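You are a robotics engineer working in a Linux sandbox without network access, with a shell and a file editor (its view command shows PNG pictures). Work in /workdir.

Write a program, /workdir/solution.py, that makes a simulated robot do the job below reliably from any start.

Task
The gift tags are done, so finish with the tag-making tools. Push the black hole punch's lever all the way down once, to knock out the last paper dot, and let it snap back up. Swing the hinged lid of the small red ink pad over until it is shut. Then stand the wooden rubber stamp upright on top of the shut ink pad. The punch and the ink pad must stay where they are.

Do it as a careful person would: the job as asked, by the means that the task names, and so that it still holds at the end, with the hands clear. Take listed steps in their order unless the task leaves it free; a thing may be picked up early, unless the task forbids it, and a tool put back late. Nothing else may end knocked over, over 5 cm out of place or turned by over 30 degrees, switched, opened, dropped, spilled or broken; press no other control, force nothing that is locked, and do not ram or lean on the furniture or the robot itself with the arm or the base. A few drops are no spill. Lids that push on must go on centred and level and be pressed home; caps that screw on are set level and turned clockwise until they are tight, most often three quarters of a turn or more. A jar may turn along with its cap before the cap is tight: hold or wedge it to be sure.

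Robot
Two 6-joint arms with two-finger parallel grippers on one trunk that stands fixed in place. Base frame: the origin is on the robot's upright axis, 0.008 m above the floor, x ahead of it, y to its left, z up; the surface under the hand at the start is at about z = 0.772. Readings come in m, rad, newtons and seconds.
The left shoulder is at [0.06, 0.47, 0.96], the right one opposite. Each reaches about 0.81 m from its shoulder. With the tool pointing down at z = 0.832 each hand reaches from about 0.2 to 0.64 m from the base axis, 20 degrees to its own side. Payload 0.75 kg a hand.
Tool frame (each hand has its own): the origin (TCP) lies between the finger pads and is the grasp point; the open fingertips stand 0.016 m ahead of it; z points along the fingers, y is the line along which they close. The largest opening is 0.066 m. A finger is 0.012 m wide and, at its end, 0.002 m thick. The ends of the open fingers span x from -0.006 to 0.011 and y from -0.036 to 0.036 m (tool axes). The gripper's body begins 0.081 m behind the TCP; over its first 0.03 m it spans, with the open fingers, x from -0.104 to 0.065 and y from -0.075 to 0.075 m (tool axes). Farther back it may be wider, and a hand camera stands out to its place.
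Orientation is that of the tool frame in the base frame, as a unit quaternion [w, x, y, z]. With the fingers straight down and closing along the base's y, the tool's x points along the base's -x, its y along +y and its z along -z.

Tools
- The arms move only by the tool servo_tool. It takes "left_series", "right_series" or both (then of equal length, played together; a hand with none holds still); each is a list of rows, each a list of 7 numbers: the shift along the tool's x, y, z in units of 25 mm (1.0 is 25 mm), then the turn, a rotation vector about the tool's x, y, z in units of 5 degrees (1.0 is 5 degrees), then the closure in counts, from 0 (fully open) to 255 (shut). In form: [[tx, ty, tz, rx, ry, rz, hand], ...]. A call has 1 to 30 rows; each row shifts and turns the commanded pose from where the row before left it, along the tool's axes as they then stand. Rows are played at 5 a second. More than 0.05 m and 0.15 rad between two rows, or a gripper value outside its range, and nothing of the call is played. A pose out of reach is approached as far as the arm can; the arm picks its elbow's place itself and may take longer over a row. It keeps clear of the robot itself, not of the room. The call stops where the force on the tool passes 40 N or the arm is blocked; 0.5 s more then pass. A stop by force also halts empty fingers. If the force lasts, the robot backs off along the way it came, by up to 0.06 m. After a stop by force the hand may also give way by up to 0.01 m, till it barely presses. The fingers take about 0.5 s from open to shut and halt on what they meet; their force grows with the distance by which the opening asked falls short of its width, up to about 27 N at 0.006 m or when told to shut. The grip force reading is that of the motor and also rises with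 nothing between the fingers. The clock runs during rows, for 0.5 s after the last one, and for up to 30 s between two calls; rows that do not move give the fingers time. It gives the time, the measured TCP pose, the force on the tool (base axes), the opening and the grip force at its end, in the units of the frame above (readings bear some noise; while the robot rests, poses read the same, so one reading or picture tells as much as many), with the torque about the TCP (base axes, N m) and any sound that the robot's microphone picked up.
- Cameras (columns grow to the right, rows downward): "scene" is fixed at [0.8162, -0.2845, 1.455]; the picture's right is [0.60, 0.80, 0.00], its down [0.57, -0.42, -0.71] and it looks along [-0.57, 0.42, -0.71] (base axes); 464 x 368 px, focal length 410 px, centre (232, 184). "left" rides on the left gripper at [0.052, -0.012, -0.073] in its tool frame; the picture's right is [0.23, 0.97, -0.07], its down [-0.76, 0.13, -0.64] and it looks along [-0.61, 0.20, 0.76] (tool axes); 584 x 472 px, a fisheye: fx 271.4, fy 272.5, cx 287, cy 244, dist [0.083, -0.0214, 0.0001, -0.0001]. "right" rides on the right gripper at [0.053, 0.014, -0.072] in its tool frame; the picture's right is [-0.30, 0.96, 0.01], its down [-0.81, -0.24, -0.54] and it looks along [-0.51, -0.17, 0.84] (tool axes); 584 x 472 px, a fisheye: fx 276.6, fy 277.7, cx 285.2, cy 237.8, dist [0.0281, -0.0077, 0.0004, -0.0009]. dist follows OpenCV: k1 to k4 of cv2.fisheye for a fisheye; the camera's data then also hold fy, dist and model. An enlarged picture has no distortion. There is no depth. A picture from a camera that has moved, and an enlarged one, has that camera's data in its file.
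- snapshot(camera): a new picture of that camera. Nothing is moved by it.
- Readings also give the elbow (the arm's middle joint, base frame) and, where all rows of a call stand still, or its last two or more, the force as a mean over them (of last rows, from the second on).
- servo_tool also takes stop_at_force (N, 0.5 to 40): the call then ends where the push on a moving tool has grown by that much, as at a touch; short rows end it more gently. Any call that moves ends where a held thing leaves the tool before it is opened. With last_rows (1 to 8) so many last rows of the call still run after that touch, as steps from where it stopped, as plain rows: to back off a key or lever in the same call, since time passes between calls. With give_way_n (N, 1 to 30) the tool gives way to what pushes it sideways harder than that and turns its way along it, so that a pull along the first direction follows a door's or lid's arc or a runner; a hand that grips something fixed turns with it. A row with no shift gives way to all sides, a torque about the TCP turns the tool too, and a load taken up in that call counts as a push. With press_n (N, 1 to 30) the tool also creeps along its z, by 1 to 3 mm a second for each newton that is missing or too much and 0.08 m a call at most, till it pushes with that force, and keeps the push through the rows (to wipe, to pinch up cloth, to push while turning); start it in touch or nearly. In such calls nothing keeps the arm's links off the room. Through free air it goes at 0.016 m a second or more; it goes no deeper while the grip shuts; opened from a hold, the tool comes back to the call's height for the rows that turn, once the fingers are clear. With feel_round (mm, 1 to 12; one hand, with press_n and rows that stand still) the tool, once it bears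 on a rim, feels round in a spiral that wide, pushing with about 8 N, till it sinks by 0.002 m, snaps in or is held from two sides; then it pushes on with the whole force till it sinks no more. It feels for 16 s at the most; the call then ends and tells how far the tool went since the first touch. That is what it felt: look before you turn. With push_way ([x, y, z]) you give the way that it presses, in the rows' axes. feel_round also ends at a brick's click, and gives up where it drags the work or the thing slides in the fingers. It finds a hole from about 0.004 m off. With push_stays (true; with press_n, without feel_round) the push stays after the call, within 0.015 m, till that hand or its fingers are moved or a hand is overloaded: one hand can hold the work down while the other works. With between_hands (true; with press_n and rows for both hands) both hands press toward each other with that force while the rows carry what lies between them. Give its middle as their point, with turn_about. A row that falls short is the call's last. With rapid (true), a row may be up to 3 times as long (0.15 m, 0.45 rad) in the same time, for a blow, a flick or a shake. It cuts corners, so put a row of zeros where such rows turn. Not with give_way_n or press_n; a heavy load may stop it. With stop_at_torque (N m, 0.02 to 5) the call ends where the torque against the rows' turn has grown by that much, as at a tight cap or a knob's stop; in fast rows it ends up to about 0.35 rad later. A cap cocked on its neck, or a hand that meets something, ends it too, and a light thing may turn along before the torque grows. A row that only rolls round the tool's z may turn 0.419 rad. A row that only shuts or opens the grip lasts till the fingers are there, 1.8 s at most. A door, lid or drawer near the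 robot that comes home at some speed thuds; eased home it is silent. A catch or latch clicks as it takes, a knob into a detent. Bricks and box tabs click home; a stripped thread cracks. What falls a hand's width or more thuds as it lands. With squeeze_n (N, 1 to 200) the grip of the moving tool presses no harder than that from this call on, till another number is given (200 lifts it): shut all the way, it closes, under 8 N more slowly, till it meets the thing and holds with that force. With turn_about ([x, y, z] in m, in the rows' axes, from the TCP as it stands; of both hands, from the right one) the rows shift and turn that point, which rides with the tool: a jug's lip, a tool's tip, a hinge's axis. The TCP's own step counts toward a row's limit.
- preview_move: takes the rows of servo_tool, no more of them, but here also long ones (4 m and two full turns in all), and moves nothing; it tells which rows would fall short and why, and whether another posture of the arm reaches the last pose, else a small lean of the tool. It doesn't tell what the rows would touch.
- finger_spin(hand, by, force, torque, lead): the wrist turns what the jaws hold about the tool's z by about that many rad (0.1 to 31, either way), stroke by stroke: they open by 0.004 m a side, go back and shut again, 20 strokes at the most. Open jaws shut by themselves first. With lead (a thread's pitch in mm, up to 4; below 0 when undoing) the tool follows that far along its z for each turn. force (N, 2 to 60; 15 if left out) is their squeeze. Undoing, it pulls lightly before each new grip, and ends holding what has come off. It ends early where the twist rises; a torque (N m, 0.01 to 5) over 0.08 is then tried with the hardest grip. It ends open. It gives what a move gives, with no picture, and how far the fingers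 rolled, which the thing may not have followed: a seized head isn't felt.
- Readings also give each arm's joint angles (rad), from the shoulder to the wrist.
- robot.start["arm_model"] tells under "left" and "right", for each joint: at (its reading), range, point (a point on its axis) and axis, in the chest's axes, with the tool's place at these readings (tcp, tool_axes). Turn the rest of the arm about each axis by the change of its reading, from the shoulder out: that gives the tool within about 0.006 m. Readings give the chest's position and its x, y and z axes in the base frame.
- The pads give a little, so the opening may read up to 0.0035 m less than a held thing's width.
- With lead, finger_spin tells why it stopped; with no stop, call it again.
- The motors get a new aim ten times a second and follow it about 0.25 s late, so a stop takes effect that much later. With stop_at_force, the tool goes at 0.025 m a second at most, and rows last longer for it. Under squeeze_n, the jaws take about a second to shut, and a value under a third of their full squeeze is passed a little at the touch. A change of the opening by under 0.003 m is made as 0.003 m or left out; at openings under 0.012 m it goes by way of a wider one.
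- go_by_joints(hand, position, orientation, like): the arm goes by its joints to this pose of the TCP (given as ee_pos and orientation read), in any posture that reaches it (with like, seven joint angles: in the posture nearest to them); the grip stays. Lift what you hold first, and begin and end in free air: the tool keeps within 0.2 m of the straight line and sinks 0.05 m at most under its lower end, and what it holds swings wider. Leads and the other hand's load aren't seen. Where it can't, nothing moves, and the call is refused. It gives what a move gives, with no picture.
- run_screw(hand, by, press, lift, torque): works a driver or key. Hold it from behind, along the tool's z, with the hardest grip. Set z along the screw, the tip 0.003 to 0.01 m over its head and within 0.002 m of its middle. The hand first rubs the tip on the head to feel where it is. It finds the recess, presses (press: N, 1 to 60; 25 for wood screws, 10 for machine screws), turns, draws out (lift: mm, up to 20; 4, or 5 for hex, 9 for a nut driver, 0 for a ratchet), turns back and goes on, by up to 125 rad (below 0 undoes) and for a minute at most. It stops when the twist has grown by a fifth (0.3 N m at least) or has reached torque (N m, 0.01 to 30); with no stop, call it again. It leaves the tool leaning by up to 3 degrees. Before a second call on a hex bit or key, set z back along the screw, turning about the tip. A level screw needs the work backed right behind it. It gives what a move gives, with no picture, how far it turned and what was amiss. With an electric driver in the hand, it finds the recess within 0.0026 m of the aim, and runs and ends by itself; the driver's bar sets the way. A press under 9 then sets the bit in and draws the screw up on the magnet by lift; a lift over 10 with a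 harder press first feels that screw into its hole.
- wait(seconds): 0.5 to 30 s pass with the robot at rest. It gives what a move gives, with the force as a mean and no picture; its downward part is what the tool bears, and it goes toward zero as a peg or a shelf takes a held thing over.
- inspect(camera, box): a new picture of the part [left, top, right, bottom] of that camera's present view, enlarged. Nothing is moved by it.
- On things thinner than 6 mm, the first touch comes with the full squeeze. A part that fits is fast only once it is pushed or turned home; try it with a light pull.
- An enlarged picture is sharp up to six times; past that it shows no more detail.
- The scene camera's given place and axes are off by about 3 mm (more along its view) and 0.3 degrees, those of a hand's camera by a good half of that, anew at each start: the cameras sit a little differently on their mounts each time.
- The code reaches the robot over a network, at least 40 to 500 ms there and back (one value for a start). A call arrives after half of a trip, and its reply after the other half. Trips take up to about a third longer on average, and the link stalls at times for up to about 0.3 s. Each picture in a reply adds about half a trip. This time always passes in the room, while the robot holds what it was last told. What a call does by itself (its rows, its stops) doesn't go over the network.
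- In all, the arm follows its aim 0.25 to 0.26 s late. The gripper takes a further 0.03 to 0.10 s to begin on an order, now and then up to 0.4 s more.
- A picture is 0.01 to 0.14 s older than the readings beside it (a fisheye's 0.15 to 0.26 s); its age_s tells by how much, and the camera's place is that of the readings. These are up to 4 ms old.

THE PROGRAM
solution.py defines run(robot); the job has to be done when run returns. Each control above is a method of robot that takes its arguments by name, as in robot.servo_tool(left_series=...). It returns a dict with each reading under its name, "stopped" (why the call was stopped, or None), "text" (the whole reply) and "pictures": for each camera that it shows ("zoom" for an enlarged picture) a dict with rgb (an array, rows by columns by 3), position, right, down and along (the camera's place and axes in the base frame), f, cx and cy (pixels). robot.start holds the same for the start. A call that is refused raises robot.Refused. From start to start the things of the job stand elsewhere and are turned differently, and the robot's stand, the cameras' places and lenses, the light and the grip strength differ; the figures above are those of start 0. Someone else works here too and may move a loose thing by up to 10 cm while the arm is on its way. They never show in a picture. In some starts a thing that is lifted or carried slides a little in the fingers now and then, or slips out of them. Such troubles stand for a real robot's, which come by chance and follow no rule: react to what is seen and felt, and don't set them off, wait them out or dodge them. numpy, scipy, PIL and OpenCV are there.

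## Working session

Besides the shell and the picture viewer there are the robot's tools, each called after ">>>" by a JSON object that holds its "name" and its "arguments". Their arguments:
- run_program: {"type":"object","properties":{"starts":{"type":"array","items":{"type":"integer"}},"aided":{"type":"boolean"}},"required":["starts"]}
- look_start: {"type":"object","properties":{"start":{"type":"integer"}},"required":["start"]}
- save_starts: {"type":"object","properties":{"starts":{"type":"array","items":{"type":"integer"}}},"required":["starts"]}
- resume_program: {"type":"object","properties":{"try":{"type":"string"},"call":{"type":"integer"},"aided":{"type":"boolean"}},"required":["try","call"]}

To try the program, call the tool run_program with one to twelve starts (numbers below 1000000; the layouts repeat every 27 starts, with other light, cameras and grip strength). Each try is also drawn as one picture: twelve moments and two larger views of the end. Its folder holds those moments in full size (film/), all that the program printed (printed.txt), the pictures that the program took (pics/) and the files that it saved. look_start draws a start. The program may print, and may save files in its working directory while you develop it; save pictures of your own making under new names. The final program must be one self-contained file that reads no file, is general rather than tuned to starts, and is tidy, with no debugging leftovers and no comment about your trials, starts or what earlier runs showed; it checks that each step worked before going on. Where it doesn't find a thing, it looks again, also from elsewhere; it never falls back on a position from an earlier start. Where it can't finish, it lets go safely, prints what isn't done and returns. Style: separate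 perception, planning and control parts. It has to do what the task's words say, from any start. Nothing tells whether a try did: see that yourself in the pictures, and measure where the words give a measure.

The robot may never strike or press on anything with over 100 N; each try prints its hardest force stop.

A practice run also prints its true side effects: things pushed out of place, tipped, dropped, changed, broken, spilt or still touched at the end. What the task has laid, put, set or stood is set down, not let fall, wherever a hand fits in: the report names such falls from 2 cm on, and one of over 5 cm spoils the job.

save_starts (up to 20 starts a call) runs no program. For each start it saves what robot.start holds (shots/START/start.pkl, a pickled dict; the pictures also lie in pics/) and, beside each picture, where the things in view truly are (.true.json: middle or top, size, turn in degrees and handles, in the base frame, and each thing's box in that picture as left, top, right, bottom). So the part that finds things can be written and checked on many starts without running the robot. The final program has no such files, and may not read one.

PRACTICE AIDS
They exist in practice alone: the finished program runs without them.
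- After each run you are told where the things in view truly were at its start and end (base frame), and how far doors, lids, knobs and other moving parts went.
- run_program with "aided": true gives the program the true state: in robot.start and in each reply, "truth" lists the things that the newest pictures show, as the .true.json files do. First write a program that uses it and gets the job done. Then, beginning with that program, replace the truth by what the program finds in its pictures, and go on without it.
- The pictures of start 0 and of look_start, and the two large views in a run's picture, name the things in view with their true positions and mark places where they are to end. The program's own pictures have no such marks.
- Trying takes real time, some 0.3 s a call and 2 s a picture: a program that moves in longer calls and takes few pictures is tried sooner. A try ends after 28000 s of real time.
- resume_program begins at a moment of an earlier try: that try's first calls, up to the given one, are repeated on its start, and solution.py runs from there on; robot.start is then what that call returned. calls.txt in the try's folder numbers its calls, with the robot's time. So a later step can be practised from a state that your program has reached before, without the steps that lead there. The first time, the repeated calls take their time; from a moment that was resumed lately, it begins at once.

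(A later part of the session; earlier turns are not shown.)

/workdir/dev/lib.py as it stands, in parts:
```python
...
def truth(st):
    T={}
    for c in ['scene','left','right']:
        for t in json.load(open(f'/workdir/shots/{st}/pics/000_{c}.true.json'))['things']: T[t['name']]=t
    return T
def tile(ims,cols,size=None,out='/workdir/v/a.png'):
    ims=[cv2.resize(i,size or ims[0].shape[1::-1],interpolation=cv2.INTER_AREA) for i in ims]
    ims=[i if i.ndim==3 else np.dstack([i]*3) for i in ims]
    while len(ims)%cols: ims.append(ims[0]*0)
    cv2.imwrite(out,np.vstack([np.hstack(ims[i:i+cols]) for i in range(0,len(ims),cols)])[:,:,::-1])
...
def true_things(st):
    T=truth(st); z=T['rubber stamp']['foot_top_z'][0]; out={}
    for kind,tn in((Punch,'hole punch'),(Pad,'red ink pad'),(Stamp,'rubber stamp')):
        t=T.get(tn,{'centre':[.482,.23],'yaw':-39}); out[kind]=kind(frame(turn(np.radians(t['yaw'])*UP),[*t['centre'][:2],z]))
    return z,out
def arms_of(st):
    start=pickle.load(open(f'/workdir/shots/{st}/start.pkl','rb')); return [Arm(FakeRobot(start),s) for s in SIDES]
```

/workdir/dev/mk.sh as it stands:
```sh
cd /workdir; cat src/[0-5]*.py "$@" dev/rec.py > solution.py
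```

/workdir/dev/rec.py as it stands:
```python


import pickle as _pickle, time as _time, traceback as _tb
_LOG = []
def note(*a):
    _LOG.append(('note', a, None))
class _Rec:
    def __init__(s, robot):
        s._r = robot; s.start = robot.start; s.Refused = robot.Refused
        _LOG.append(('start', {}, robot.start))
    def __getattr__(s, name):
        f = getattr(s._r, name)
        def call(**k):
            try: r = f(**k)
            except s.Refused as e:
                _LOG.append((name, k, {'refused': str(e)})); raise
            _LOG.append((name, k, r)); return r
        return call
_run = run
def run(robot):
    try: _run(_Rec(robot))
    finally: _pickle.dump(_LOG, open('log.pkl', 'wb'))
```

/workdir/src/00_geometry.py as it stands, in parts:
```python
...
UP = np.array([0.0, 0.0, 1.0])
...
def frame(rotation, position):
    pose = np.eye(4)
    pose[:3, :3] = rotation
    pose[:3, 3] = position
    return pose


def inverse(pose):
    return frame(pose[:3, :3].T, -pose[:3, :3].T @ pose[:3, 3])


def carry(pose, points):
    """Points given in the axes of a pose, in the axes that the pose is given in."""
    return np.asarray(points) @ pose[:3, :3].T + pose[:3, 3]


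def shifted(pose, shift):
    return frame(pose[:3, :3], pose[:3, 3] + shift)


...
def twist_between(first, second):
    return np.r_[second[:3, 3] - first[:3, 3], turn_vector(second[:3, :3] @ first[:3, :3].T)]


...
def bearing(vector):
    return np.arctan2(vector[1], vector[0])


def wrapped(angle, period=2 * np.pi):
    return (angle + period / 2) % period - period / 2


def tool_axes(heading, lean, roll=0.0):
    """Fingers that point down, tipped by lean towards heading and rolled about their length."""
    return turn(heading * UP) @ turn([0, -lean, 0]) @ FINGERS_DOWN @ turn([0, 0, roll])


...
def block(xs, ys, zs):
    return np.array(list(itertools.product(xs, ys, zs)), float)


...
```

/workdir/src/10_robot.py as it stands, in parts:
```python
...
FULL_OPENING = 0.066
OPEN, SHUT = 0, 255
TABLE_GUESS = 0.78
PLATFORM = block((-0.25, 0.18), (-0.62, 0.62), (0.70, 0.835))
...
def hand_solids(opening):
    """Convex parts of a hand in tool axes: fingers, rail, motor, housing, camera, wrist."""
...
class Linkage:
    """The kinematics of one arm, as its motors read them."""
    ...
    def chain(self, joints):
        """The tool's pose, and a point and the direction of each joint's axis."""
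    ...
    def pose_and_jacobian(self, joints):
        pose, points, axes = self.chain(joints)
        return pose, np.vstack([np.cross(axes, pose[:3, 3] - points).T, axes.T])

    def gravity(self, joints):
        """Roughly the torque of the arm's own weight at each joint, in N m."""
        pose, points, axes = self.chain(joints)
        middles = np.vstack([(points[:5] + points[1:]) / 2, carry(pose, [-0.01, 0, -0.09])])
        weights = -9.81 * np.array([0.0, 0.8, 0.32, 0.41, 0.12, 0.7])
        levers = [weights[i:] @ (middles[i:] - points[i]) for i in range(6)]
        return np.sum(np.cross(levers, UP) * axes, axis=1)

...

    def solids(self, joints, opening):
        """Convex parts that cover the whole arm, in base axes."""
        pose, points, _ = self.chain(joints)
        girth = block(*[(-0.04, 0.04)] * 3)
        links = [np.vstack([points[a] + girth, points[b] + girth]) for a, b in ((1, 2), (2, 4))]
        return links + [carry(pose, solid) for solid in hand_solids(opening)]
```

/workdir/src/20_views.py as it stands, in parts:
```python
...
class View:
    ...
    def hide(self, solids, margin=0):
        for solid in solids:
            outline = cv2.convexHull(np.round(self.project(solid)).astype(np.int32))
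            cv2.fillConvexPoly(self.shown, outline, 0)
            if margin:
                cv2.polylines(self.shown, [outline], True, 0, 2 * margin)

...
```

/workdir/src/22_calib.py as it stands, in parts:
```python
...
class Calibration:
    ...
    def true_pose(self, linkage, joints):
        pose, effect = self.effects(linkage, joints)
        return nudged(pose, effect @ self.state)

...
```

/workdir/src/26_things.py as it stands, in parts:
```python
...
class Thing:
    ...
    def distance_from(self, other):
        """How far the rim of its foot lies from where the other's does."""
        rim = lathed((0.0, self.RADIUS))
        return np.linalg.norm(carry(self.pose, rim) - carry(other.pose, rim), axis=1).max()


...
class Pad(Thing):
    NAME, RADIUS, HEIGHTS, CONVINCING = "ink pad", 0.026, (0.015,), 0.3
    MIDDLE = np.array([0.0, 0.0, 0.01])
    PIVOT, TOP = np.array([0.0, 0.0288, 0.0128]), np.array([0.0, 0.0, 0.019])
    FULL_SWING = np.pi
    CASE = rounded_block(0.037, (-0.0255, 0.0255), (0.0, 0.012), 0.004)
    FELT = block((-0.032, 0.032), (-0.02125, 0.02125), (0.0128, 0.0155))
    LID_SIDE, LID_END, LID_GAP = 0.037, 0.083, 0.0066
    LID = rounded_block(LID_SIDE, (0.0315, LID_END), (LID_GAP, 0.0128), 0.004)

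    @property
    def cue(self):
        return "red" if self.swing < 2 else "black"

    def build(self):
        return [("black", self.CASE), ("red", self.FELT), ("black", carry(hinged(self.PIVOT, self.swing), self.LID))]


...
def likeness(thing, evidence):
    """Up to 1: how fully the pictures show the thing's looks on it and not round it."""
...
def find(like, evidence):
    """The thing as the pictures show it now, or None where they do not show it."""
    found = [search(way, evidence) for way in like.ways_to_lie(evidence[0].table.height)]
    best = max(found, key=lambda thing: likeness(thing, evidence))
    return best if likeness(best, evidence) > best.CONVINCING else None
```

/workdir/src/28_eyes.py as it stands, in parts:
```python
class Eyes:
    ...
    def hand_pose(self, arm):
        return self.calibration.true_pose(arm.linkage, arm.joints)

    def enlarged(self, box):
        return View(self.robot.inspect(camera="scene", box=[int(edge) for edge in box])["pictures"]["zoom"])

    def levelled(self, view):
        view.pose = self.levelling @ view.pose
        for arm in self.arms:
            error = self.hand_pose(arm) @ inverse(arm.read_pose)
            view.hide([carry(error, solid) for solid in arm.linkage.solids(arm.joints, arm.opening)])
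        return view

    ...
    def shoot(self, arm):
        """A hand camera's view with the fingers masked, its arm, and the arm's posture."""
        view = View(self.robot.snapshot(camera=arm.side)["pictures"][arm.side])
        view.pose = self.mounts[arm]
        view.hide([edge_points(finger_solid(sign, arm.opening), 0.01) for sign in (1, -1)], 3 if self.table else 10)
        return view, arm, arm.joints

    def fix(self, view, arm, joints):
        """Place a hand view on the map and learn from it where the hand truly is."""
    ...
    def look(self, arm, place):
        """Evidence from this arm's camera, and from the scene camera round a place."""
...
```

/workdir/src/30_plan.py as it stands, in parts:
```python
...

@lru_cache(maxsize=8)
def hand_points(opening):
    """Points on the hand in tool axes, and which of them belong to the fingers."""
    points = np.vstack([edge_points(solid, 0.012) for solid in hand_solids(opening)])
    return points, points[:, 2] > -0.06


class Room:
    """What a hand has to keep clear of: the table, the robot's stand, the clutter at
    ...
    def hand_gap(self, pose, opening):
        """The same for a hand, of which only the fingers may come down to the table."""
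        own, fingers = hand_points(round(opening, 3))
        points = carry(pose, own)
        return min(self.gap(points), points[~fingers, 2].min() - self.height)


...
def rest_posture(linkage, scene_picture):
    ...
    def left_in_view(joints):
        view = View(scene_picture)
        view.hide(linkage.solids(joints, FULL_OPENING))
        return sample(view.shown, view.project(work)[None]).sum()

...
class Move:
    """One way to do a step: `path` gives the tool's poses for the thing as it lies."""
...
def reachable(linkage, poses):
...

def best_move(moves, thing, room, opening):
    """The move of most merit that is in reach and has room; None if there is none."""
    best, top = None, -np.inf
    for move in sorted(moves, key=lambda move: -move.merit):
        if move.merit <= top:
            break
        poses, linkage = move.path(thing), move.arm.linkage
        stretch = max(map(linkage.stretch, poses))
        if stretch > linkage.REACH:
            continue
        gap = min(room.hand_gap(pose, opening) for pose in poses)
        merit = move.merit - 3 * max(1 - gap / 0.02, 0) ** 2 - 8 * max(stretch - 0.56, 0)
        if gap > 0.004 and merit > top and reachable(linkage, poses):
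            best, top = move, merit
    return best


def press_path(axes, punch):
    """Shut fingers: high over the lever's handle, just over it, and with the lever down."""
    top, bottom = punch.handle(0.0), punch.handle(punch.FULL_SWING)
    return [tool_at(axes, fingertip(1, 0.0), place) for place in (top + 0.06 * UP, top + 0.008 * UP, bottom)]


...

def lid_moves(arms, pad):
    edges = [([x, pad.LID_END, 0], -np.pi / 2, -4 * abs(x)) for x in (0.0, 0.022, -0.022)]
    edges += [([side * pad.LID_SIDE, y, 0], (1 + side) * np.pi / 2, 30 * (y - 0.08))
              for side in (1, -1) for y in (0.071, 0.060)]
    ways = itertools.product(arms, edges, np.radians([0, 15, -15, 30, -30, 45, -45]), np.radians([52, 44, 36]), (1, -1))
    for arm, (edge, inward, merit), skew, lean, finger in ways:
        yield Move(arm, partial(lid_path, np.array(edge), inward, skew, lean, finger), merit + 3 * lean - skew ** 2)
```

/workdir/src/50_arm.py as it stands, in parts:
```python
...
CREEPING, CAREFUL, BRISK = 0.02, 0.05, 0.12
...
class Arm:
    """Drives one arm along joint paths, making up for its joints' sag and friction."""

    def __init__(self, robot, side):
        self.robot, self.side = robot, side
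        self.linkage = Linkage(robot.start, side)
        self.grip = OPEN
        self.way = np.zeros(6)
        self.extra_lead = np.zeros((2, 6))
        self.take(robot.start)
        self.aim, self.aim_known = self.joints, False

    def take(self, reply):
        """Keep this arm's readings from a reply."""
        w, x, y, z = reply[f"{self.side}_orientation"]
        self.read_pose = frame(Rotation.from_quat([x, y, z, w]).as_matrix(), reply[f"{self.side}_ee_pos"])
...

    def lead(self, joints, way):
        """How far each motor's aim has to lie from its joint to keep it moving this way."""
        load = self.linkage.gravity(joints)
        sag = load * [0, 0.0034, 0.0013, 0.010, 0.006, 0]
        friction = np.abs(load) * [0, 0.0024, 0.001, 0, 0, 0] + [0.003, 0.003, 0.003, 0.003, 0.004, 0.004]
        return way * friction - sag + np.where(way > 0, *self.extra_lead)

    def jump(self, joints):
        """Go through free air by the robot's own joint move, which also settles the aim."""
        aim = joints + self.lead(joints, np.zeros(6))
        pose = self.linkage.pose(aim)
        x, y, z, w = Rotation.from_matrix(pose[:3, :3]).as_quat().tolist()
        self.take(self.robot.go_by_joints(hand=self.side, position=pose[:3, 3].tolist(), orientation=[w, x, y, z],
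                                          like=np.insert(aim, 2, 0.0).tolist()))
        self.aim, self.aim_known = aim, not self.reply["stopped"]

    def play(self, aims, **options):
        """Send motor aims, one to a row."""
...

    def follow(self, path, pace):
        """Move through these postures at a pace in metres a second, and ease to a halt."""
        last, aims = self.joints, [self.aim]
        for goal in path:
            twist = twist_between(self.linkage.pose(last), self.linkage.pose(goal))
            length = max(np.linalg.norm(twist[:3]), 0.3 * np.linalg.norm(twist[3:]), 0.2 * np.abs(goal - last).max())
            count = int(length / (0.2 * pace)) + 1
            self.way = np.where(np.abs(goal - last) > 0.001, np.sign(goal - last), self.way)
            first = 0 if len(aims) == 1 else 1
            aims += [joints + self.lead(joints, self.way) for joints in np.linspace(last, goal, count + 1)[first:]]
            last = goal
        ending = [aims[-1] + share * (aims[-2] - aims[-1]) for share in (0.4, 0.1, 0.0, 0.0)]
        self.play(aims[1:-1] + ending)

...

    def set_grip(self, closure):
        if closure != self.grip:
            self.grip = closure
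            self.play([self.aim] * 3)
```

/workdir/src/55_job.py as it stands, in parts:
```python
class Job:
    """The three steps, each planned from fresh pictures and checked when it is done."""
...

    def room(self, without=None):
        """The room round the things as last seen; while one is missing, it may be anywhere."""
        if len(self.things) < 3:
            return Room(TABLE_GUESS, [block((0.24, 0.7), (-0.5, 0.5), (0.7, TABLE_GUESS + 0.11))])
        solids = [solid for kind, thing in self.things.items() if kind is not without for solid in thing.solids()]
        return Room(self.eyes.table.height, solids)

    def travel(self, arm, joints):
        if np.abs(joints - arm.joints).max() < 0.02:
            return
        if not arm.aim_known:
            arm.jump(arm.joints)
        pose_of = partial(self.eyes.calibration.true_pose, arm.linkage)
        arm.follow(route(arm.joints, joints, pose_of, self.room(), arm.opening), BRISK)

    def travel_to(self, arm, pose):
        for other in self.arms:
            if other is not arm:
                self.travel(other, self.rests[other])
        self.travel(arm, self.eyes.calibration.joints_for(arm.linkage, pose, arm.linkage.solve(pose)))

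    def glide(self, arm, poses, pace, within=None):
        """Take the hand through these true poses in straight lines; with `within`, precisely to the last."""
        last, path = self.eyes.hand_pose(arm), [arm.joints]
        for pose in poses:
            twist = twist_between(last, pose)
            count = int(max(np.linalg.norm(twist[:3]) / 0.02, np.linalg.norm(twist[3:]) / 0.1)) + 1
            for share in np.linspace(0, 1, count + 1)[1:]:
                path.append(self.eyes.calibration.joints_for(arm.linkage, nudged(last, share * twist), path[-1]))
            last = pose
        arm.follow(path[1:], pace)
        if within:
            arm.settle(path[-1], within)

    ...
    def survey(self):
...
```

View /workdir/v/a.png

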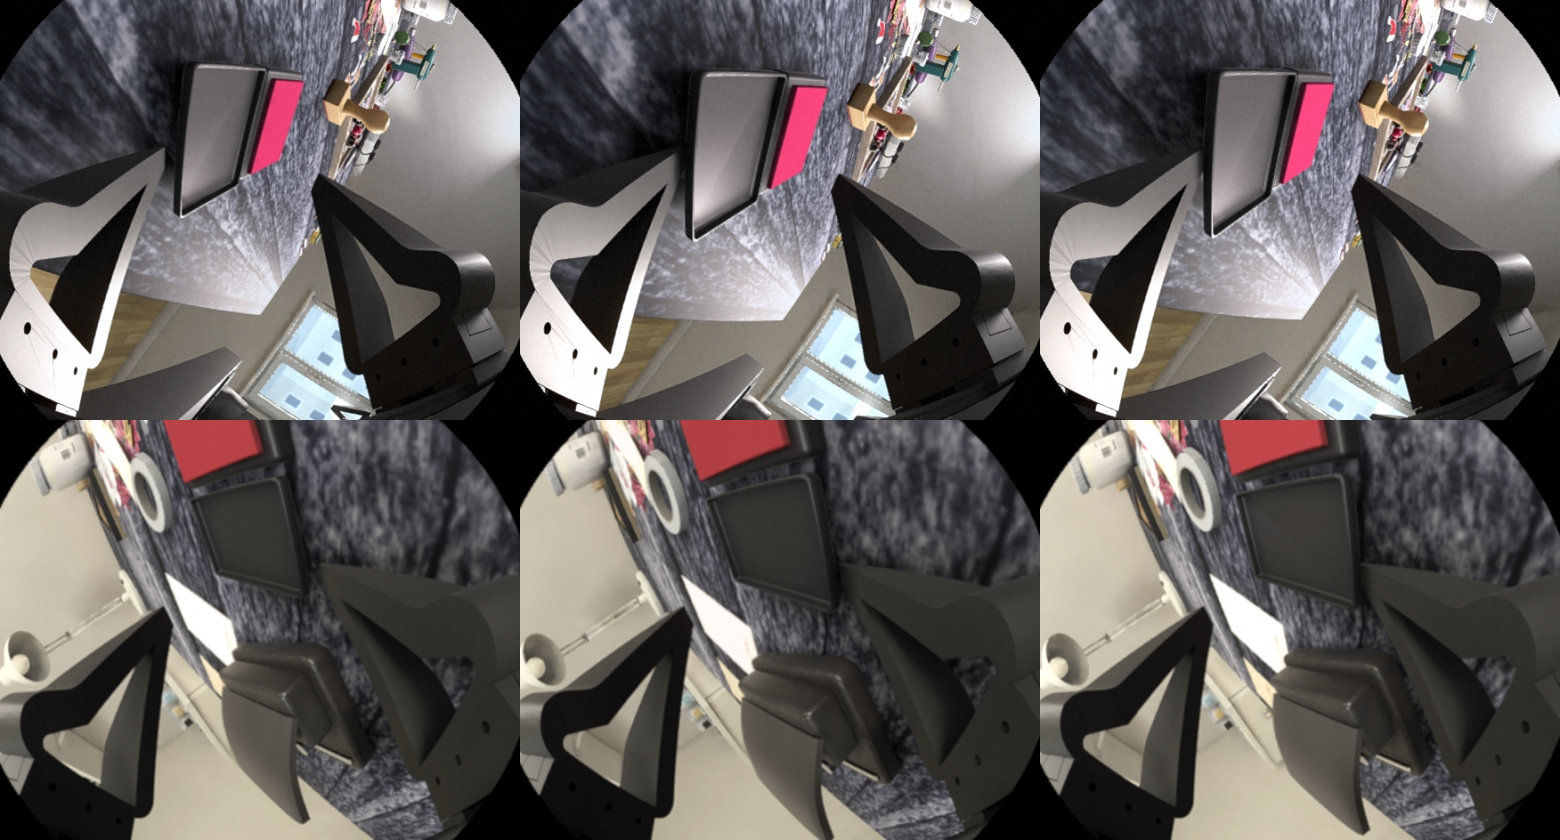

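```bash
cd /workdir && python - <<'E'
s=open('src/50_arm.py').read()
s=s.replace('''friction."""

    def __init__''','''friction."""

    COMPLIANCE = np.array([0.005, 0.0036, 0.0014, 0.010, 0.007, 0.02])
    FRICTION = np.array([0.003, 0.003, 0.003, 0.002, 0.0035, 0.002])
    FRICTION_UNDER_LOAD = np.array([0.0, 0.0024, 0.001, 0.0, 0.0, 0.0])

    def __init__''').replace('''        self.aim, self.aim_known = self.joints, False

    def take''','''        self.forget_aim()

    def forget_aim(self):
        self.goal, self.aim, self.aim_known, self.push = self.joints, self.joints, False, 0.0

    def take''').replace('''                self.aim, self.aim_known = self.joints, False
''','''                self.forget_aim()
''').replace('''self.aim, self.aim_known = aim, not self.reply["stopped"]''','''self.goal, self.aim, self.aim_known = joints, aim, True
        if self.reply["stopped"]:
            self.forget_aim()''').replace("self.lead(joints, np.zeros(6))","self.lead(joints, np.zeros(6), 0.0)")
a=s.index('    def lead('); b=s.index('    def jump(')
s=s[:a]+'''    def lead(self, joints, way, push):
        """How far each motor's aim has to lie from its joint to keep it moving this way
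        while the fingers push down with so many newtons."""
        load = self.linkage.gravity(joints) + push * self.linkage.pose_and_jacobian(joints)[1][2]
        friction = self.FRICTION + self.FRICTION_UNDER_LOAD * np.abs(load)
        return way * friction - self.COMPLIANCE * load + np.where(way > 0, *self.extra_lead)

'''+s[b:]
a=s.index('    def follow('); b=s.index('    def set_grip(')
s=s[:a]+'''    def follow(self, path, pace, push=0.0):
        """Move through these postures at a pace in metres a second and ease to a halt,
        while the downward push changes evenly to the given one."""
        stations = [(self.goal, self.way)]
        for goal in path:
            twist = twist_between(self.linkage.pose(self.goal), self.linkage.pose(goal))
            step = goal - self.goal
            length = max(np.linalg.norm(twist[:3]), 0.3 * np.linalg.norm(twist[3:]), 0.2 * np.abs(step).max())
            count = int((length + 0.001 * abs(push - self.push) / len(path)) / (0.2 * pace)) + 1
            self.way = np.where(np.abs(step) > 0.001, np.sign(step), self.way)
            stations += [(joints, self.way) for joints in np.linspace(self.goal, goal, count + 1)[1:]]
            self.goal = goal
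        pushes, self.push = np.linspace(self.push, push, len(stations)), push
        aims = [joints + self.lead(joints, way, push) for (joints, way), push in zip(stations, pushes)]
        self.play(aims[1:-1] + [aims[-1] + share * (aims[-2] - aims[-1]) for share in (0.4, 0.1, 0.0, 0.0)])

    def settle(self, tolerance):
        """Creep up to the goal in free air, learning what lead the joints lack."""
        for _ in range(4):
            if np.linalg.norm(self.shortfall()) < tolerance:
                return
            lacking = np.clip(self.goal - self.joints, -0.01, 0.01)
            self.extra_lead = np.clip(self.extra_lead + 0.6 * lacking * [self.way > 0, self.way <= 0], -0.02, 0.02)
            self.way = np.where(np.abs(lacking) > 0.001, np.sign(lacking), self.way)
            self.follow([self.goal], CREEPING)

    def shortfall(self):
        """From where the tool is to where it should be."""
        return self.linkage.pose(self.goal)[:3, 3] - self.read_pose[:3, 3]

'''+s[b:]
open('src/50_arm.py','w').write(s)
s=open('src/55_job.py').read()
s=s.replace("within=None):","within=None, push=0.0):").replace("last, path = self.eyes.hand_pose(arm), [arm.joints]","last, path = self.eyes.calibration.true_pose(arm.linkage, arm.goal), [arm.goal]").replace("arm.follow(path[1:], pace)","arm.follow(path[1:], pace, push)").replace("arm.settle(path[-1], within)","arm.settle(within)")
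s=s.replace('''    def room(self, without=None):''','''    def room(self, without=None, arms=()):''').replace('''        return Room(self.eyes.table.height, solids)''','''        return Room(self.eyes.table.height, solids + [solid for arm in arms for solid in self.eyes.arm_solids(arm)])''')
s=s.replace("pose_of, self.room(), arm","pose_of, self.room(arms=[self.other(arm)]), arm")
s=s.replace('''        for other in self.arms:
            if other is not arm:
                self.travel(other, self.rests[other])
''','').replace('''    def room(''','''    def other(self, arm):
        return self.arms[1 - self.arms.index(arm)]

    def room(''')
open('src/55_job.py','w').write(s)
s=open('src/28_eyes.py').read()
s=s.replace('''            error = self.hand_pose(arm) @ inverse(arm.read_pose)
            view.hide([carry(error, solid) for solid in arm.linkage.solids(arm.joints, arm.opening)])
''','''            view.hide(self.arm_solids(arm))
''').replace('''    def enlarged(''','''    def arm_solids(self, arm):
        return arm.linkage.solids(arm.joints, arm.opening, self.hand_pose(arm))

    def enlarged(''')
open('src/28_eyes.py','w').write(s)
s=open('src/10_robot.py').read()
s=s.replace('''    def solids(self, joints, opening):
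        """Convex parts that cover the whole arm, in base axes."""
        pose, points, _ = self.chain(joints)
''','''    def solids(self, joints, opening, pose):
        """Convex parts that cover the whole arm, with its hand at this pose."""
        points = self.chain(joints)[1]
''')
open('src/10_robot.py','w').write(s)
s=open('src/30_plan.py').read()
s=s.replace("linkage.solids(joints, FULL_OPENING)","linkage.solids(joints, FULL_OPENING, linkage.pose(joints))")
a=s.index('def best_move'); b=s.index('def press_path')
s=s[:a]+'''def ranked(moves, thing, room, opening):
    """The moves that are in reach and have room, the best first; tight ones lose merit."""
    waiting, rated = sorted(moves, key=lambda move: move.merit), []
    while waiting or rated:
        if rated and (not waiting or rated[-1].merit >= waiting[-1].merit):
            move = rated.pop()
            if reachable(move.arm.linkage, move.path(thing)):
                yield move
            continue
        move = waiting.pop()
        poses, gap = move.path(thing), 0.02
        stretch = max(map(move.arm.linkage.stretch, poses))
        for pose in poses:
            gap = min(gap, room.hand_gap(pose, opening)) if gap > 0.004 and stretch < Linkage.REACH else 0.0
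        if gap > 0.004:
            rated.append(replace(move, merit=move.merit - 3 * (1 - gap / 0.02) ** 2 - 8 * max(stretch - 0.56, 0)))
            rated.sort(key=lambda move: move.merit)


'''+s[b:]
s=s.replace("merit + 3 * lean - skew ** 2","merit + 3 * (lean - 0.91) - skew ** 2")
s+='''def hold_path(side, along, heading, lean, roll, pad):
    """Shut fingers: high over the case's rim beside the felt, just over it, and on it."""
    axes = tool_axes(heading, lean, roll)
    corners = SHUT_TIP @ axes.T
    low = corners[corners[:, 2] < corners[:, 2].min() + 0.002]
    tip = [side * (side * low[:, 0]).min(), low[:, 1].mean(), low[:, 2].min()]
    pose = pad.pose @ frame(axes, pad.size * np.array([side * pad.RIM, along, pad.PIVOT[2]]) - tip)
    return [shifted(pose, lift * UP - back * pose[:3, 2]) for lift, back in ((0.025, 0.05), (0.008, 0.004), (0.0, 0.0))]


def hold_moves(arm, pad):
    ahead = bearing((pad.place - arm.linkage.shoulder) @ pad.pose[:3, :3])
    ways = itertools.product((1, -1), (0.012, 0.002), np.radians(np.arange(-80, 81, 20)),
                             np.radians([15, 28, 40, 50]), np.arange(-1, 3) * np.pi / 2)
    for side, along, skew, lean, roll in ways:
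        over_felt = max(side * np.cos(ahead + skew), 0.0)
        merit = -1.5 * (lean - 0.25) - 0.2 * skew ** 2 - 2 * over_felt - 50 * (0.012 - along)
        yield Move(arm, partial(hold_path, side, along, ahead + skew, lean, roll), merit)


def plan_lid(arms, pad, height, obstacles):
    """A move that swings the lid, and one with which the other hand holds the case meanwhile."""
    swept_lid = np.vstack([replace(pad, swing=swing).solids()[-1] for swing in np.linspace(1.2, HELD_SWING + 0.2, 4)])
    pairs = []
    for lifter, holder in (arms, arms[::-1]):
        holds = list(ranked(hold_moves(holder, pad), pad, Room(height, obstacles + [swept_lid]), 0.0))
        for lift in itertools.islice(ranked(lid_moves(lifter, pad), pad, Room(height, obstacles), FULL_OPENING), 40):
            if not holds or any(merit >= lift.merit + holds[0].merit - 0.3 for merit, _, _ in pairs):
                break
            poses = lift.path(pad)
            hands = [np.vstack([carry(pose, solid) for pose in part])
                     for part in (poses[1:6], poses[5:13]) for solid in hand_solids(FULL_OPENING)]
            for hold in itertools.islice(ranked(holds, pad, Room(height, hands), 0.0), 1):
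                pairs.append((lift.merit + hold.merit, lift, hold))
    return max(pairs, key=lambda pair: pair[0])[1:] if pairs else None


'''
s=s.replace("def lid_moves(arms, pad):","def lid_moves(arm, pad):").replace("itertools.product(arms, edges,","itertools.product(edges,").replace("for arm, (edge, inward, merit)","for (edge, inward, merit)")
s=s.replace("@lru_cache","HELD_SWING = np.radians(120)\n\n\n@lru_cache")
open('src/30_plan.py','w').write(s)
s=open('src/10_robot.py').read()
s=s.replace("TABLE_GUESS =","SHUT_TIP = block((-0.0013, 0.0088), (-0.002, 0.002), [0.016])\nTABLE_GUESS =")
open('src/10_robot.py','w').write(s)
s=open('src/26_things.py').read()
s=s.replace("    LID_SIDE, LID_END, LID_GAP = 0.037, 0.083, 0.0066","    RIM, LID_SIDE, LID_END, LID_GAP = 0.0335, 0.037, 0.083, 0.0066")
open('src/26_things.py','w').write(s)
E
cat > dev/an13.py <<'E'
exec(open('/workdir/dev/lib.py').read())
for st in range(27):
    z,T=true_things(st); arms=arms_of(st); t0=time.time(); ob=T[Punch].solids()+T[Stamp].solids(); pad=T[Pad]
    room=Room(z,ob); p=plan_lid(arms,pad,z,ob)
    o=f'{st} {truth(st).get("hole punch",{}).get("size")} '
    if p:
        l,h=p
        e,i,sk,le,f=l.path.args; P=l.path(pad); o+=f'{l.arm.side} {l.merit:.1f} {e[:2]*1e3} skew {np.degrees(sk):.0f} lean {np.degrees(le):.0f} gap {min(room.hand_gap(p,.066) for p in P)*1e3:.0f}'
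        a=h.path.args; H=h.path(pad); hr=Room(z,[carry(H[-1],s) for s in hand_solids(0)])
        o+=f' | hold {h.merit:.1f} {a[0]} {a[1]} {np.degrees(wrapped(np.array(a[2:]))).round()} gap {min(room.hand_gap(p,0) for p in H)*1e3:.0f} hands {min(hr.gap(carry(p,hand_points(.066)[0])) for p in P[:13])*1e3:.0f}'
    print(o,f'{time.time()-t0:.1f}s')
E
python dev/an13.py
```

```text
0 [0.107, 0.098, 0.035] left -0.0 [ 0. 83.] skew 0 lean 52 gap 26 | hold -2.9 -1 0.002 [35. 50. 90.] gap 18 hands 26 0.7s
1 [0.114, 0.104, 0.038] left -1.2 [22. 83.] skew -15 lean 52 gap 9 | hold -2.8 -1 0.002 [37. 50. 90.] gap 18 hands 38 0.9s
2 [0.109, 0.1, 0.036] left -0.4 [37. 71.] skew 15 lean 52 gap 17 | hold -2.9 -1 0.002 [41. 50. 90.] gap 18 hands 40 0.9s
3 [0.114, 0.104, 0.038] left -0.8 [-37.  60.] skew 0 lean 52 gap 15 | hold -3.1 1 0.002 [119.  50.  90.] gap 18 hands 33 0.9s
4 [0.109, 0.099, 0.036] left -0.6 [-37.  71.] skew 30 lean 52 gap 18 | hold -3.0 1 0.002 [126.  50.  90.] gap 18 hands 26 0.9s
5 [0.11, 0.101, 0.036] right -0.3 [37. 71.] skew -15 lean 52 gap 26 | hold -3.2 -1 0.002 [36. 50. 90.] gap 12 hands 40 1.0s
6 [0.11, 0.1, 0.036]  0.6s
7 [0.109, 0.1, 0.036] left -0.0 [ 0. 83.] skew 0 lean 52 gap 19 | hold -3.0 -1 0.002 [46. 50. 90.] gap 18 hands 19 0.6s
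8 [0.11, 0.1, 0.036]  0.6s
9 [0.114, 0.104, 0.038] left -2.2 [-37.  60.] skew -45 lean 52 gap 9 | hold -3.5 -1 0.002 [77. 50. 90.] gap 18 hands 14 1.2s
10 [0.108, 0.099, 0.036] left -1.2 [ 0. 83.] skew 15 lean 36 gap 14 | hold -2.8 -1 0.002 [43. 50. 90.] gap 18 hands 19 1.4s
11 [0.111, 0.101, 0.037] left -0.0 [ 0. 83.] skew 0 lean 52 gap 28 | hold -3.1 -1 0.002 [62. 50. 90.] gap 18 hands 18 0.9s
12 None right -0.2 [-22.  83.] skew -15 lean 52 gap 18 | hold -2.8 1 0.002 [129.  50.  90.] gap 18 hands 28 1.2s
13 [0.109, 0.1, 0.036] left -1.5 [-37.  60.] skew 30 lean 52 gap 12 | hold -3.1 1 0.002 [126.  50.  90.] gap 18 hands 26 1.0s
14 [0.108, 0.098, 0.036] right -1.9 [22. 83.] skew -30 lean 52 gap 7 | hold -3.0 -1 0.002 [ 56.  50. -90.] gap 15 hands 14 0.7s
15 [0.107, 0.098, 0.035] left -0.8 [22. 83.] skew 15 lean 52 gap 13 | hold -2.8 -1 0.002 [ 47.  50. -90.] gap 18 hands 13 0.7s
16 [0.114, 0.104, 0.038]  0.5s
17 [0.115, 0.105, 0.038] left -0.3 [ 0. 83.] skew 15 lean 52 gap 20 | hold -3.6 1 0.002 [108.  50.  90.] gap 17 hands 15 0.7s
18 [0.109, 0.1, 0.036] right -2.1 [22. 83.] skew -15 lean 44 gap 6 | hold -3.9 1 0.002 [142.  50.  90.] gap 18 hands 11 2.4s
19 [0.113, 0.103, 0.037]  1.1s
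20 [0.108, 0.099, 0.036]  0.5s
21 [0.108, 0.099, 0.036] left -0.3 [37. 71.] skew -15 lean 52 gap 24 | hold -3.1 -1 0.002 [ 36.  50. -90.] gap 17 hands 24 0.9s
22 [0.114, 0.104, 0.038] right -0.7 [22. 83.] skew -45 lean 52 gap 26 | hold -3.6 1 0.002 [121.  50. -90.] gap 7 hands 15 1.6s
23 [0.111, 0.101, 0.037]  0.5s
24 [0.108, 0.098, 0.036] right -0.3 [37. 71.] skew 0 lean 52 gap 25 | hold -3.2 -1 0.002 [65. 50. 90.] gap 8 hands 30 0.8s
25 [0.112, 0.102, 0.037] right -0.1 [ 0. 83.] skew 0 lean 52 gap 17 | hold -2.8 1 0.002 [138.  50.  90.] gap 18 hands 26 0.7s
26 [0.111, 0.101, 0.037]  0.5s
```

```bash
cd /workdir && cat > dev/x_phys.py <<'E'
def tr(r,n): 
    for t in r.get('truth',[]):
        if t['name']==n: return t
    return {}
def snd(r): return [l for l in r['text'].split('\n') if not l.startswith(('left','right','chest','t:','truth'))]
def run(robot):
    np.set_printoptions(precision=1,suppress=True,linewidth=200)
    job=Job(robot); job.survey(); T=job.things; out=open('dbg.txt','w',buffering=1)
    m,h=plan_lid(job.arms,T[Pad],job.eyes.table.height,T[Punch].solids()+T[Stamp].solids()); arm=m.arm; H=h.arm
    def st(k,a,G):
        r=robot.snapshot(camera=arm.side); t=tr(r,'red ink pad')
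        print(k,(job.eyes.hand_pose(a)-G)[:3,3]*1e3,a.force,'H',H.shortfall()*1e3,tr(r,'ink pad lid').get('now'),t.get('centre'),t.get('yaw'),t.get('tilt'),snd(a.reply),file=out)
    H.set_grip(SHUT); job.travel_to(H,h.path(T[Pad])[0]); ev=job.eyes.look(H,T[Pad].place); p=find(T[Pad],ev)
    Q=h.path(p); job.glide(H,Q[1:2],CAREFUL,0.001); job.eyes.fix(*job.eyes.shoot(H)); job.glide(H,[shifted(Q[2],0.003*UP)],CREEPING,0.0008); job.glide(H,Q[2:],CREEPING); st('touch',H,Q[2])
    for f in (4,8): job.glide(H,Q[2:],CREEPING,push=f); st(f,H,Q[2])
    job.travel_to(arm,m.path(p)[0]); ev=job.eyes.look(arm,p.place); p2=find(p,ev); print('pad',p.distance_from(p2),likeness(p2,ev),file=out)
    P=m.path(p2); job.glide(arm,P[1:3],CAREFUL,0.001); job.eyes.fix(*job.eyes.shoot(arm))
    job.glide(arm,P[3:4],CREEPING,0.001)
    for k in range(4,len(P)):
        if k==13: job.glide(H,Q[::-1],CAREFUL); st('rel',arm,P[k-1]); job.travel(H,job.rests[H])
        if k==len(P)-1:
            for f in (4,10): job.glide(arm,[P[k-1]],CREEPING,push=f); st(f,arm,P[k-1])
        job.glide(arm,[P[k]],CREEPING); st(k,arm,P[k])
E
bash dev/mk.sh dev/x_phys.py
```

```text
(no output)
```

>>> {"name": "run_program", "arguments": {"starts": [0,21], "aided": true}}

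```text
start 0: the program ran to its end; ended at 140 s after 80 calls; force stops 0; side effects: none; picture: runs/008_start0/film.png
truly, at the start (base frame, m): hole punch lever middle [0.469, 0.212, 0.826], turned to -0.0 degrees (shut 0.0, open 16.0); ink pad lid middle [0.375, 0.037, 0.783], turned to -0.0 degrees (shut 0.0, open 180.0); rubber stamp middle [0.566, -0.07, 0.811], turned 119.0 degrees; red ink pad middle [0.423, 0.008, 0.78], turned 58.0 degrees; hole punch middle [0.478, 0.217, 0.79], turned -63.0 degrees; fox card middle [0.625, -0.076, 0.773], turned -68.0 degrees; paper hat cutout middle [0.614, 0.007, 0.773], turned 100.0 degrees; frosted paper sprig middle [0.654, -0.069, 0.772], turned 47.0 degrees; paper deer cutout middle [0.678, -0.087, 0.773], turned 25.0 degrees; plywood sledge shape middle [0.659, 0.022, 0.775], turned 71.0 degrees; paper baubles cutout middle [0.675, -0.012, 0.774], turned -129.0 degrees; paper poinsettia middle [0.661, 0.025, 0.772], turned 64.0 degrees; foam tape roll middle [0.645, 0.089, 0.777], turned -88.0 degrees; paper snowball cutout middle [0.693, 0.0, 0.773], turned 13.0 degrees
truly, at the end (base frame, m): hole punch lever middle [0.469, 0.212, 0.826], turned to -0.0 degrees (shut 0.0, open 16.0); ink pad lid middle [0.402, 0.027, 0.783], turned to -0.0 degrees (shut 0.0, open 180.0); rubber stamp middle [0.566, -0.07, 0.811], turned 119.0 degrees; red ink pad middle [0.452, 0.0, 0.78], turned 61.0 degrees; paper hat cutout middle [0.614, 0.007, 0.773], turned 100.0 degrees; fox card middle [0.625, -0.076, 0.773], turned -68.0 degrees; plywood sledge shape middle [0.659, 0.022, 0.775], turned 71.0 degrees; hole punch middle [0.478, 0.217, 0.79], turned -63.0 degrees; paper poinsettia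 middle [0.661, 0.025, 0.772], turned 64.0 degrees; foam tape roll middle [0.645, 0.089, 0.777], turned -88.0 degrees; frosted paper sprig middle [0.654, -0.069, 0.772], turned 47.0 degrees; paper baubles cutout middle [0.675, -0.012, 0.774], turned -129.0 degrees; paper poinsettia middle [0.678, 0.041, 0.773], turned -13.0 degrees; paper deer cutout middle [0.678, -0.087, 0.773], turned 25.0 degrees; paper snowball cutout middle [0.693, 0.0, 0.773], turned 13.0 degrees; paper poinsettia middle [0.693, 0.021, 0.773], turned 0.0 degrees
truly, parts that move: hole punch lever turns from 0 (shut) to 16 (open) degrees: -0 at the start, -0 to -0 on the way, -0 at the end; ink pad lid turns from 0 (shut) to 180 (open) degrees: -0 at the start, -0 to 0.1 on the way, -0 at the end

start 21: the program ran to its end; ended at 139 s after 82 calls; force stops 0; side effects: none; picture: runs/008_start21/film.png
truly, at the start (base frame, m): hole punch lever middle [0.459, 0.167, 0.835], turned to -0.0 degrees (shut 0.0, open 16.0); ink pad lid middle [0.29, -0.072, 0.791], turned to -0.0 degrees (shut 0.0, open 180.0); rubber stamp middle [0.333, -0.186, 0.82], turned 153.0 degrees; red ink pad middle [0.345, -0.064, 0.789], turned 99.0 degrees; hole punch middle [0.468, 0.165, 0.799], turned -103.0 degrees; greeting card middle [0.607, 0.201, 0.781], turned -91.0 degrees; foam tape roll middle [0.623, 0.027, 0.785], turned -91.0 degrees; paper hat cutout middle [0.594, -0.057, 0.782], turned 72.0 degrees; plywood sledge shape middle [0.634, -0.041, 0.783], turned 69.0 degrees; paper poinsettia middle [0.637, -0.038, 0.781], turned 62.0 degrees; fox card middle [0.579, -0.126, 0.781], turned -49.0 degrees; paper poinsettia middle [0.654, -0.023, 0.781], turned -15.0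 degrees; paper baubles cutout middle [0.649, -0.076, 0.782], turned -131.0 degrees; paper poinsettia middle [0.668, -0.044, 0.781], turned -2.0 degrees; frosted paper sprig middle [0.625, -0.132, 0.781], turned 45.0 degrees; small paper poinsettia middle [0.678, -0.064, 0.782], turned 87.0 degrees
truly, at the end (base frame, m): hole punch lever middle [0.459, 0.167, 0.835], turned to -0.0 degrees (shut 0.0, open 16.0); ink pad lid middle [0.302, -0.073, 0.791], turned to -0.0 degrees (shut 0.0, open 180.0); rubber stamp middle [0.333, -0.186, 0.82], turned 153.0 degrees; red ink pad middle [0.358, -0.073, 0.789], turned 91.0 degrees; fox card middle [0.579, -0.126, 0.781], turned -49.0 degrees; paper hat cutout middle [0.594, -0.057, 0.782], turned 72.0 degrees; hole punch middle [0.468, 0.165, 0.799], turned -103.0 degrees; foam tape roll middle [0.623, 0.027, 0.785], turned -91.0 degrees; plywood sledge shape middle [0.634, -0.041, 0.783], turned 69.0 degrees; paper poinsettia middle [0.637, -0.038, 0.781], turned 62.0 degrees; frosted paper sprig middle [0.625, -0.132, 0.781], turned 45.0 degrees; paper baubles cutout middle [0.649, -0.076, 0.782], turned -131.0 degrees; paper poinsettia middle [0.654, -0.023, 0.781], turned -15.0 degrees; paper deer cutout middle [0.648, -0.151, 0.782], turned 23.0 degrees; paper snowball cutout middle [0.668, -0.064, 0.781], turned 11.0 degrees; paper poinsettia middle [0.668, -0.044, 0.781], turned -2.0 degrees
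truly, parts that move: hole punch lever turns from 0 (shut) to 16 (open) degrees: -0 at the start, -0 to -0 on the way, -0 at the end; ink pad lid turns from 0 (shut) to 180 (open) degrees: -0 at the start, -0 to 0.1 on the way, -0 at the end
```

```bash
cd /workdir && cut -c1-200 runs/008_start0/dbg.txt | head -26; echo; cut -c1-200 runs/008_start21/dbg.txt | head -26; python - <<'E'
exec(open('/workdir/dev/lib.py').read())
ims=[]
for st in (0,21):
    L=load(f'008_start{st}'); S=[list(r['pictures'].values())[0]['rgb'] for n,k,r in L if n=='snapshot']
    ims+=[S[min(i,len(S)-1)] for i in (13,17,21,-1)]
tile(ims,4,(420,340))
E
```

```text
touch [0.4 0.7 0.7] [-9.1 -8.4  7.2] H [-0.4 -0.7 -0.7] -0.0 [0.424, 0.009, 0.78] 59.0 0 []
4 [ 0.5  0.3 -0.8] [-5.5 -5.9  5.1] H [-0.5 -0.3  0.8] -0.0 [0.424, 0.009, 0.78] 59.0 0 []
8 [ 0.8  0.6 -0.9] [ 0.9 -0.4  5.2] H [-0.8 -0.6  0.9] -0.0 [0.424, 0.009, 0.78] 59.0 0 []
pad 0.002616090942408416 0.680847080920396
4 [0.7 0.8 0. ] [-6.6 10.8  5.5] H [-0.8 -0.6  0.9] -0.0 [0.424, 0.009, 0.78] 59.0 0 []
5 [ 0.2  2.4 -4.4] [  4.5 -12.3 -14.8] H [-0.8 -0.6  0.9] 0.1 [0.425, 0.009, 0.784] 58.0 5 []
6 [ 0.1  0.5 -0.2] [-2.1  2.4 -9.5] H [-0.8 -0.6  0.9] 0.0 [0.427, 0.003, 0.803] 54.0 38 []
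7 [-0.1  0.8 -0.1] [-2.5  0.3 -9.5] H [-0.8 -0.6  0.9] 0.0 [0.43, -0.002, 0.808] 49.0 48 []
8 [ 0.7  0.9 -0.3] [-2.  -0.5 -9.6] H [-0.8 -0.6  0.9] 0.0 [0.436, -0.007, 0.811] 43.0 54 []
9 [ 0.5  1.4 -0.8] [-7.4 11.6  3.9] H [-0.8 -0.6  0.9] 0.0 [0.452, 0.0, 0.78] 61.0 0 []
10 [ 0.6  1.1 -0.9] [-7.8  9.7  5.3] H [-0.8 -0.6  0.9] 0.0 [0.452, 0.0, 0.78] 61.0 0 []
11 [ 0.4  1.3 -0.4] [-8.3 11.7  4.9] H [-0.8 -0.6  0.9] 0.0 [0.452, 0.0, 0.78] 61.0 0 []
12 [-0.3  1.2 -0.7] [-7.9 10.7  5. ] H [-0.8 -0.6  0.9] 0.0 [0.452, 0.0, 0.78] 61.0 0 []
rel [-0.3  1.2 -0.7] [-7.9 10.7  5. ] H [-0.5  0.4 -1.1] 0.0 [0.452, 0.0, 0.78] 61.0 0 []
13 [ 0.7  1.4 -1. ] [-7.1 11.2  5.8] H [-0.5 -0.1  0.9] 0.0 [0.452, 0.0, 0.78] 61.0 0 []
14 [ 0.9  0.3 -0.9] [-8.3 11.   5.1] H [-0.5 -0.1  0.9] 0.0 [0.452, 0.0, 0.78] 61.0 0 []
15 [0.9 0.4 0. ] [-7.4  9.8  7.3] H [-0.5 -0.1  0.9] 0.0 [0.452, 0.0, 0.78] 61.0 0 []
16 [-0.3  0.8 -0.1] [-7.7 10.1  7.1] H [-0.5 -0.1  0.9] 0.0 [0.452, 0.0, 0.78] 61.0 0 []
4 [-0.1  0.8 -2.3] [-4.7  7.7  5.1] H [-0.5 -0.1  0.9] 0.0 [0.452, 0.0, 0.78] 61.0 0 []
10 [-0.4  1.2 -3.7] [-4.9  7.2  6.8] H [-0.5 -0.1  0.9] -0.0 [0.452, 0.0, 0.78] 61.0 0 []
17 [0.9 1.4 1.5] [ 1.3 -1.4 -6.5] H [-0.5 -0.1  0.9] -0.0 [0.452, 0.0, 0.78] 61.0 0 []

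touch [1.3 2.  2.9] [-12.2  -9.    8.9] H [-1.3 -1.9 -3.1] -0.0 [0.345, -0.064, 0.789] 99.0 0 []
4 [1.8 2.6 2.9] [-11.2  -7.8  10.1] H [-1.8 -2.5 -3.1] -0.0 [0.345, -0.064, 0.789] 99.0 0 []
8 [1.8 2.6 2.9] [-2.9 -2.5 10.6] H [-1.8 -2.5 -3.1] -0.0 [0.345, -0.064, 0.789] 99.0 0 []
pad 0.001038013972018852 0.41334197828473057
4 [ 0.3  1.  -0.4] [-6.2 14.6  5.4] H [-1.8 -2.5 -3.1] 0.0 [0.345, -0.064, 0.789] 99.0 0 []
5 [ 1.2  1.5 -3.8] [  0.8   1.5 -11.2] H [-1.8 -2.5 -3.1] 0.1 [0.346, -0.064, 0.793] 99.0 6 []
6 [-1.   2.6 -4.2] [ -0.6   0.8 -11.8] H [-1.8 -2.5 -3.1] 0.1 [0.346, -0.064, 0.798] 99.0 15 []
7 [-2.4  0.3 -2. ] [-2.8  2.2 -9.6] H [-1.8 -2.5 -3.1] 0.0 [0.348, -0.065, 0.805] 98.0 27 []
8 [-0.1  0.2  0.4] [-1.3  0.5 -9.3] H [-1.8 -2.5 -3.1] 0.0 [0.349, -0.067, 0.809] 96.0 37 []
9 [-0.5  0.2  1.7] [-2.5  0.3 -8.4] H [-1.8 -2.5 -3.1] -0.0 [0.35, -0.068, 0.812] 95.0 42 []
10 [-0.5 -0.3  0.5] [-10.3  10.8   3.2] H [-1.8 -2.5 -3.1] -0.0 [0.35, -0.069, 0.813] 95.0 45 []
11 [-2.  -0.7  0.9] [-11.8  12.4   4.5] H [-1.8 -2.5 -3.1] -0.0 [0.35, -0.069, 0.814] 94.0 49 []
12 [-4.9 -2.4  5.2] [-15.8  16.4   8.4] H [-1.8 -2.5 -3.1] -0.0 [0.355, -0.071, 0.815] 87.0 52 []
rel [-4.9 -2.4  5.2] [-15.8  16.4   8.4] H [ 0.  -1.4 -1. ] -0.0 [0.358, -0.073, 0.789] 91.0 0 []
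13 [0.1 0.7 0.5] [-12.2  11.6   3.7] H [ 0.2 -0.4  1.1] -0.0 [0.358, -0.073, 0.789] 91.0 0 []
14 [-0.3  0.2 -1. ] [-11.5  11.    3.7] H [ 0.2 -0.4  1.1] -0.0 [0.358, -0.073, 0.789] 91.0 0 []
15 [-0.5  0.2 -0.1] [-11.5  10.6   4.3] H [ 0.2 -0.4  1.1] -0.0 [0.358, -0.073, 0.789] 91.0 0 []
16 [-1.  -0.3 -0.8] [-11.4  11.8   5.6] H [ 0.2 -0.4  1.1] -0.0 [0.358, -0.073, 0.789] 91.0 0 []
4 [-0.5 -0.1 -1.3] [-5.6  5.9  4.7] H [ 0.2 -0.4  1.1] -0.0 [0.358, -0.073, 0.789] 91.0 0 []
10 [-0.   2.6 -5.5] [-1.2  1.   3.1] H [ 0.2 -0.4  1.1] -0.0 [0.358, -0.073, 0.789] 91.0 0 []
17 [ 1.6 -0.7  5. ] [ 4.9 -3.1 -6.7] H [ 0.2 -0.4  1.1] -0.0 [0.358, -0.073, 0.789] 91.0 0 []
```

View /workdir/v/a.png

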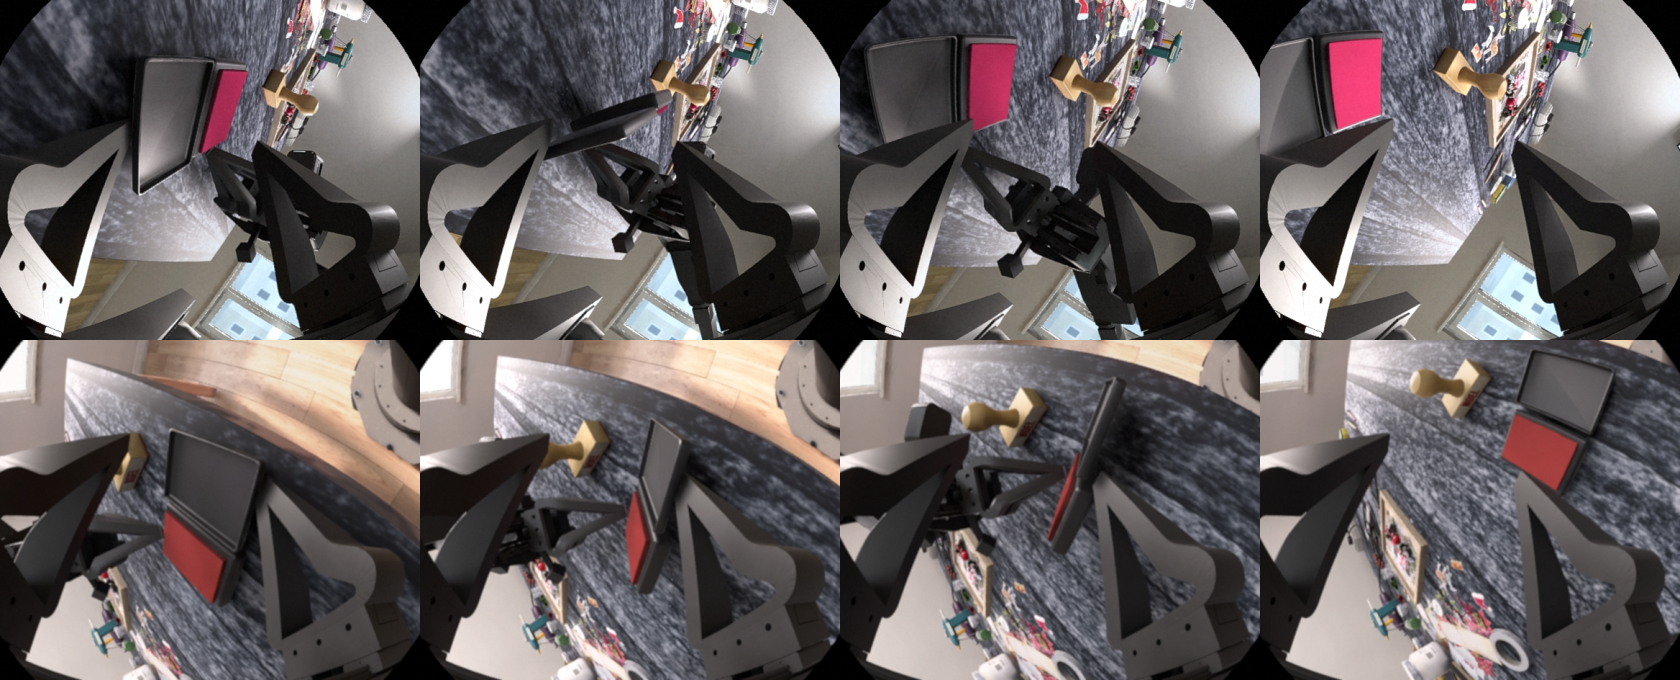

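```bash
cd /workdir && python - <<'E'
s=open('src/50_arm.py').read()
s=s.replace('''        load = self.linkage.gravity(joints) + push * self.linkage.pose_and_jacobian(joints)[1][2]
        friction = self.FRICTION + self.FRICTION_UNDER_LOAD * np.abs(load)
''','''        weight = self.linkage.gravity(joints)
        friction = self.FRICTION + self.FRICTION_UNDER_LOAD * np.abs(weight)
        load = weight + push * self.linkage.pose_and_jacobian(joints)[1][2]
''')
open('src/50_arm.py','w').write(s)
s=open('dev/x_phys.py').read()
s=s.replace("Q=h.path(p);","Q=[shifted(q,p.pose[:3,:3]@[-h.path.args[0]*.0335,0.008,.0027]) for q in h.path(p)];").replace("for f in (4,8):","for f in (8,16,22):").replace("k==13","k==11")
open('dev/x_phys.py','w').write(s)
E
bash dev/mk.sh dev/x_phys.py
```

```text
(no output)
```

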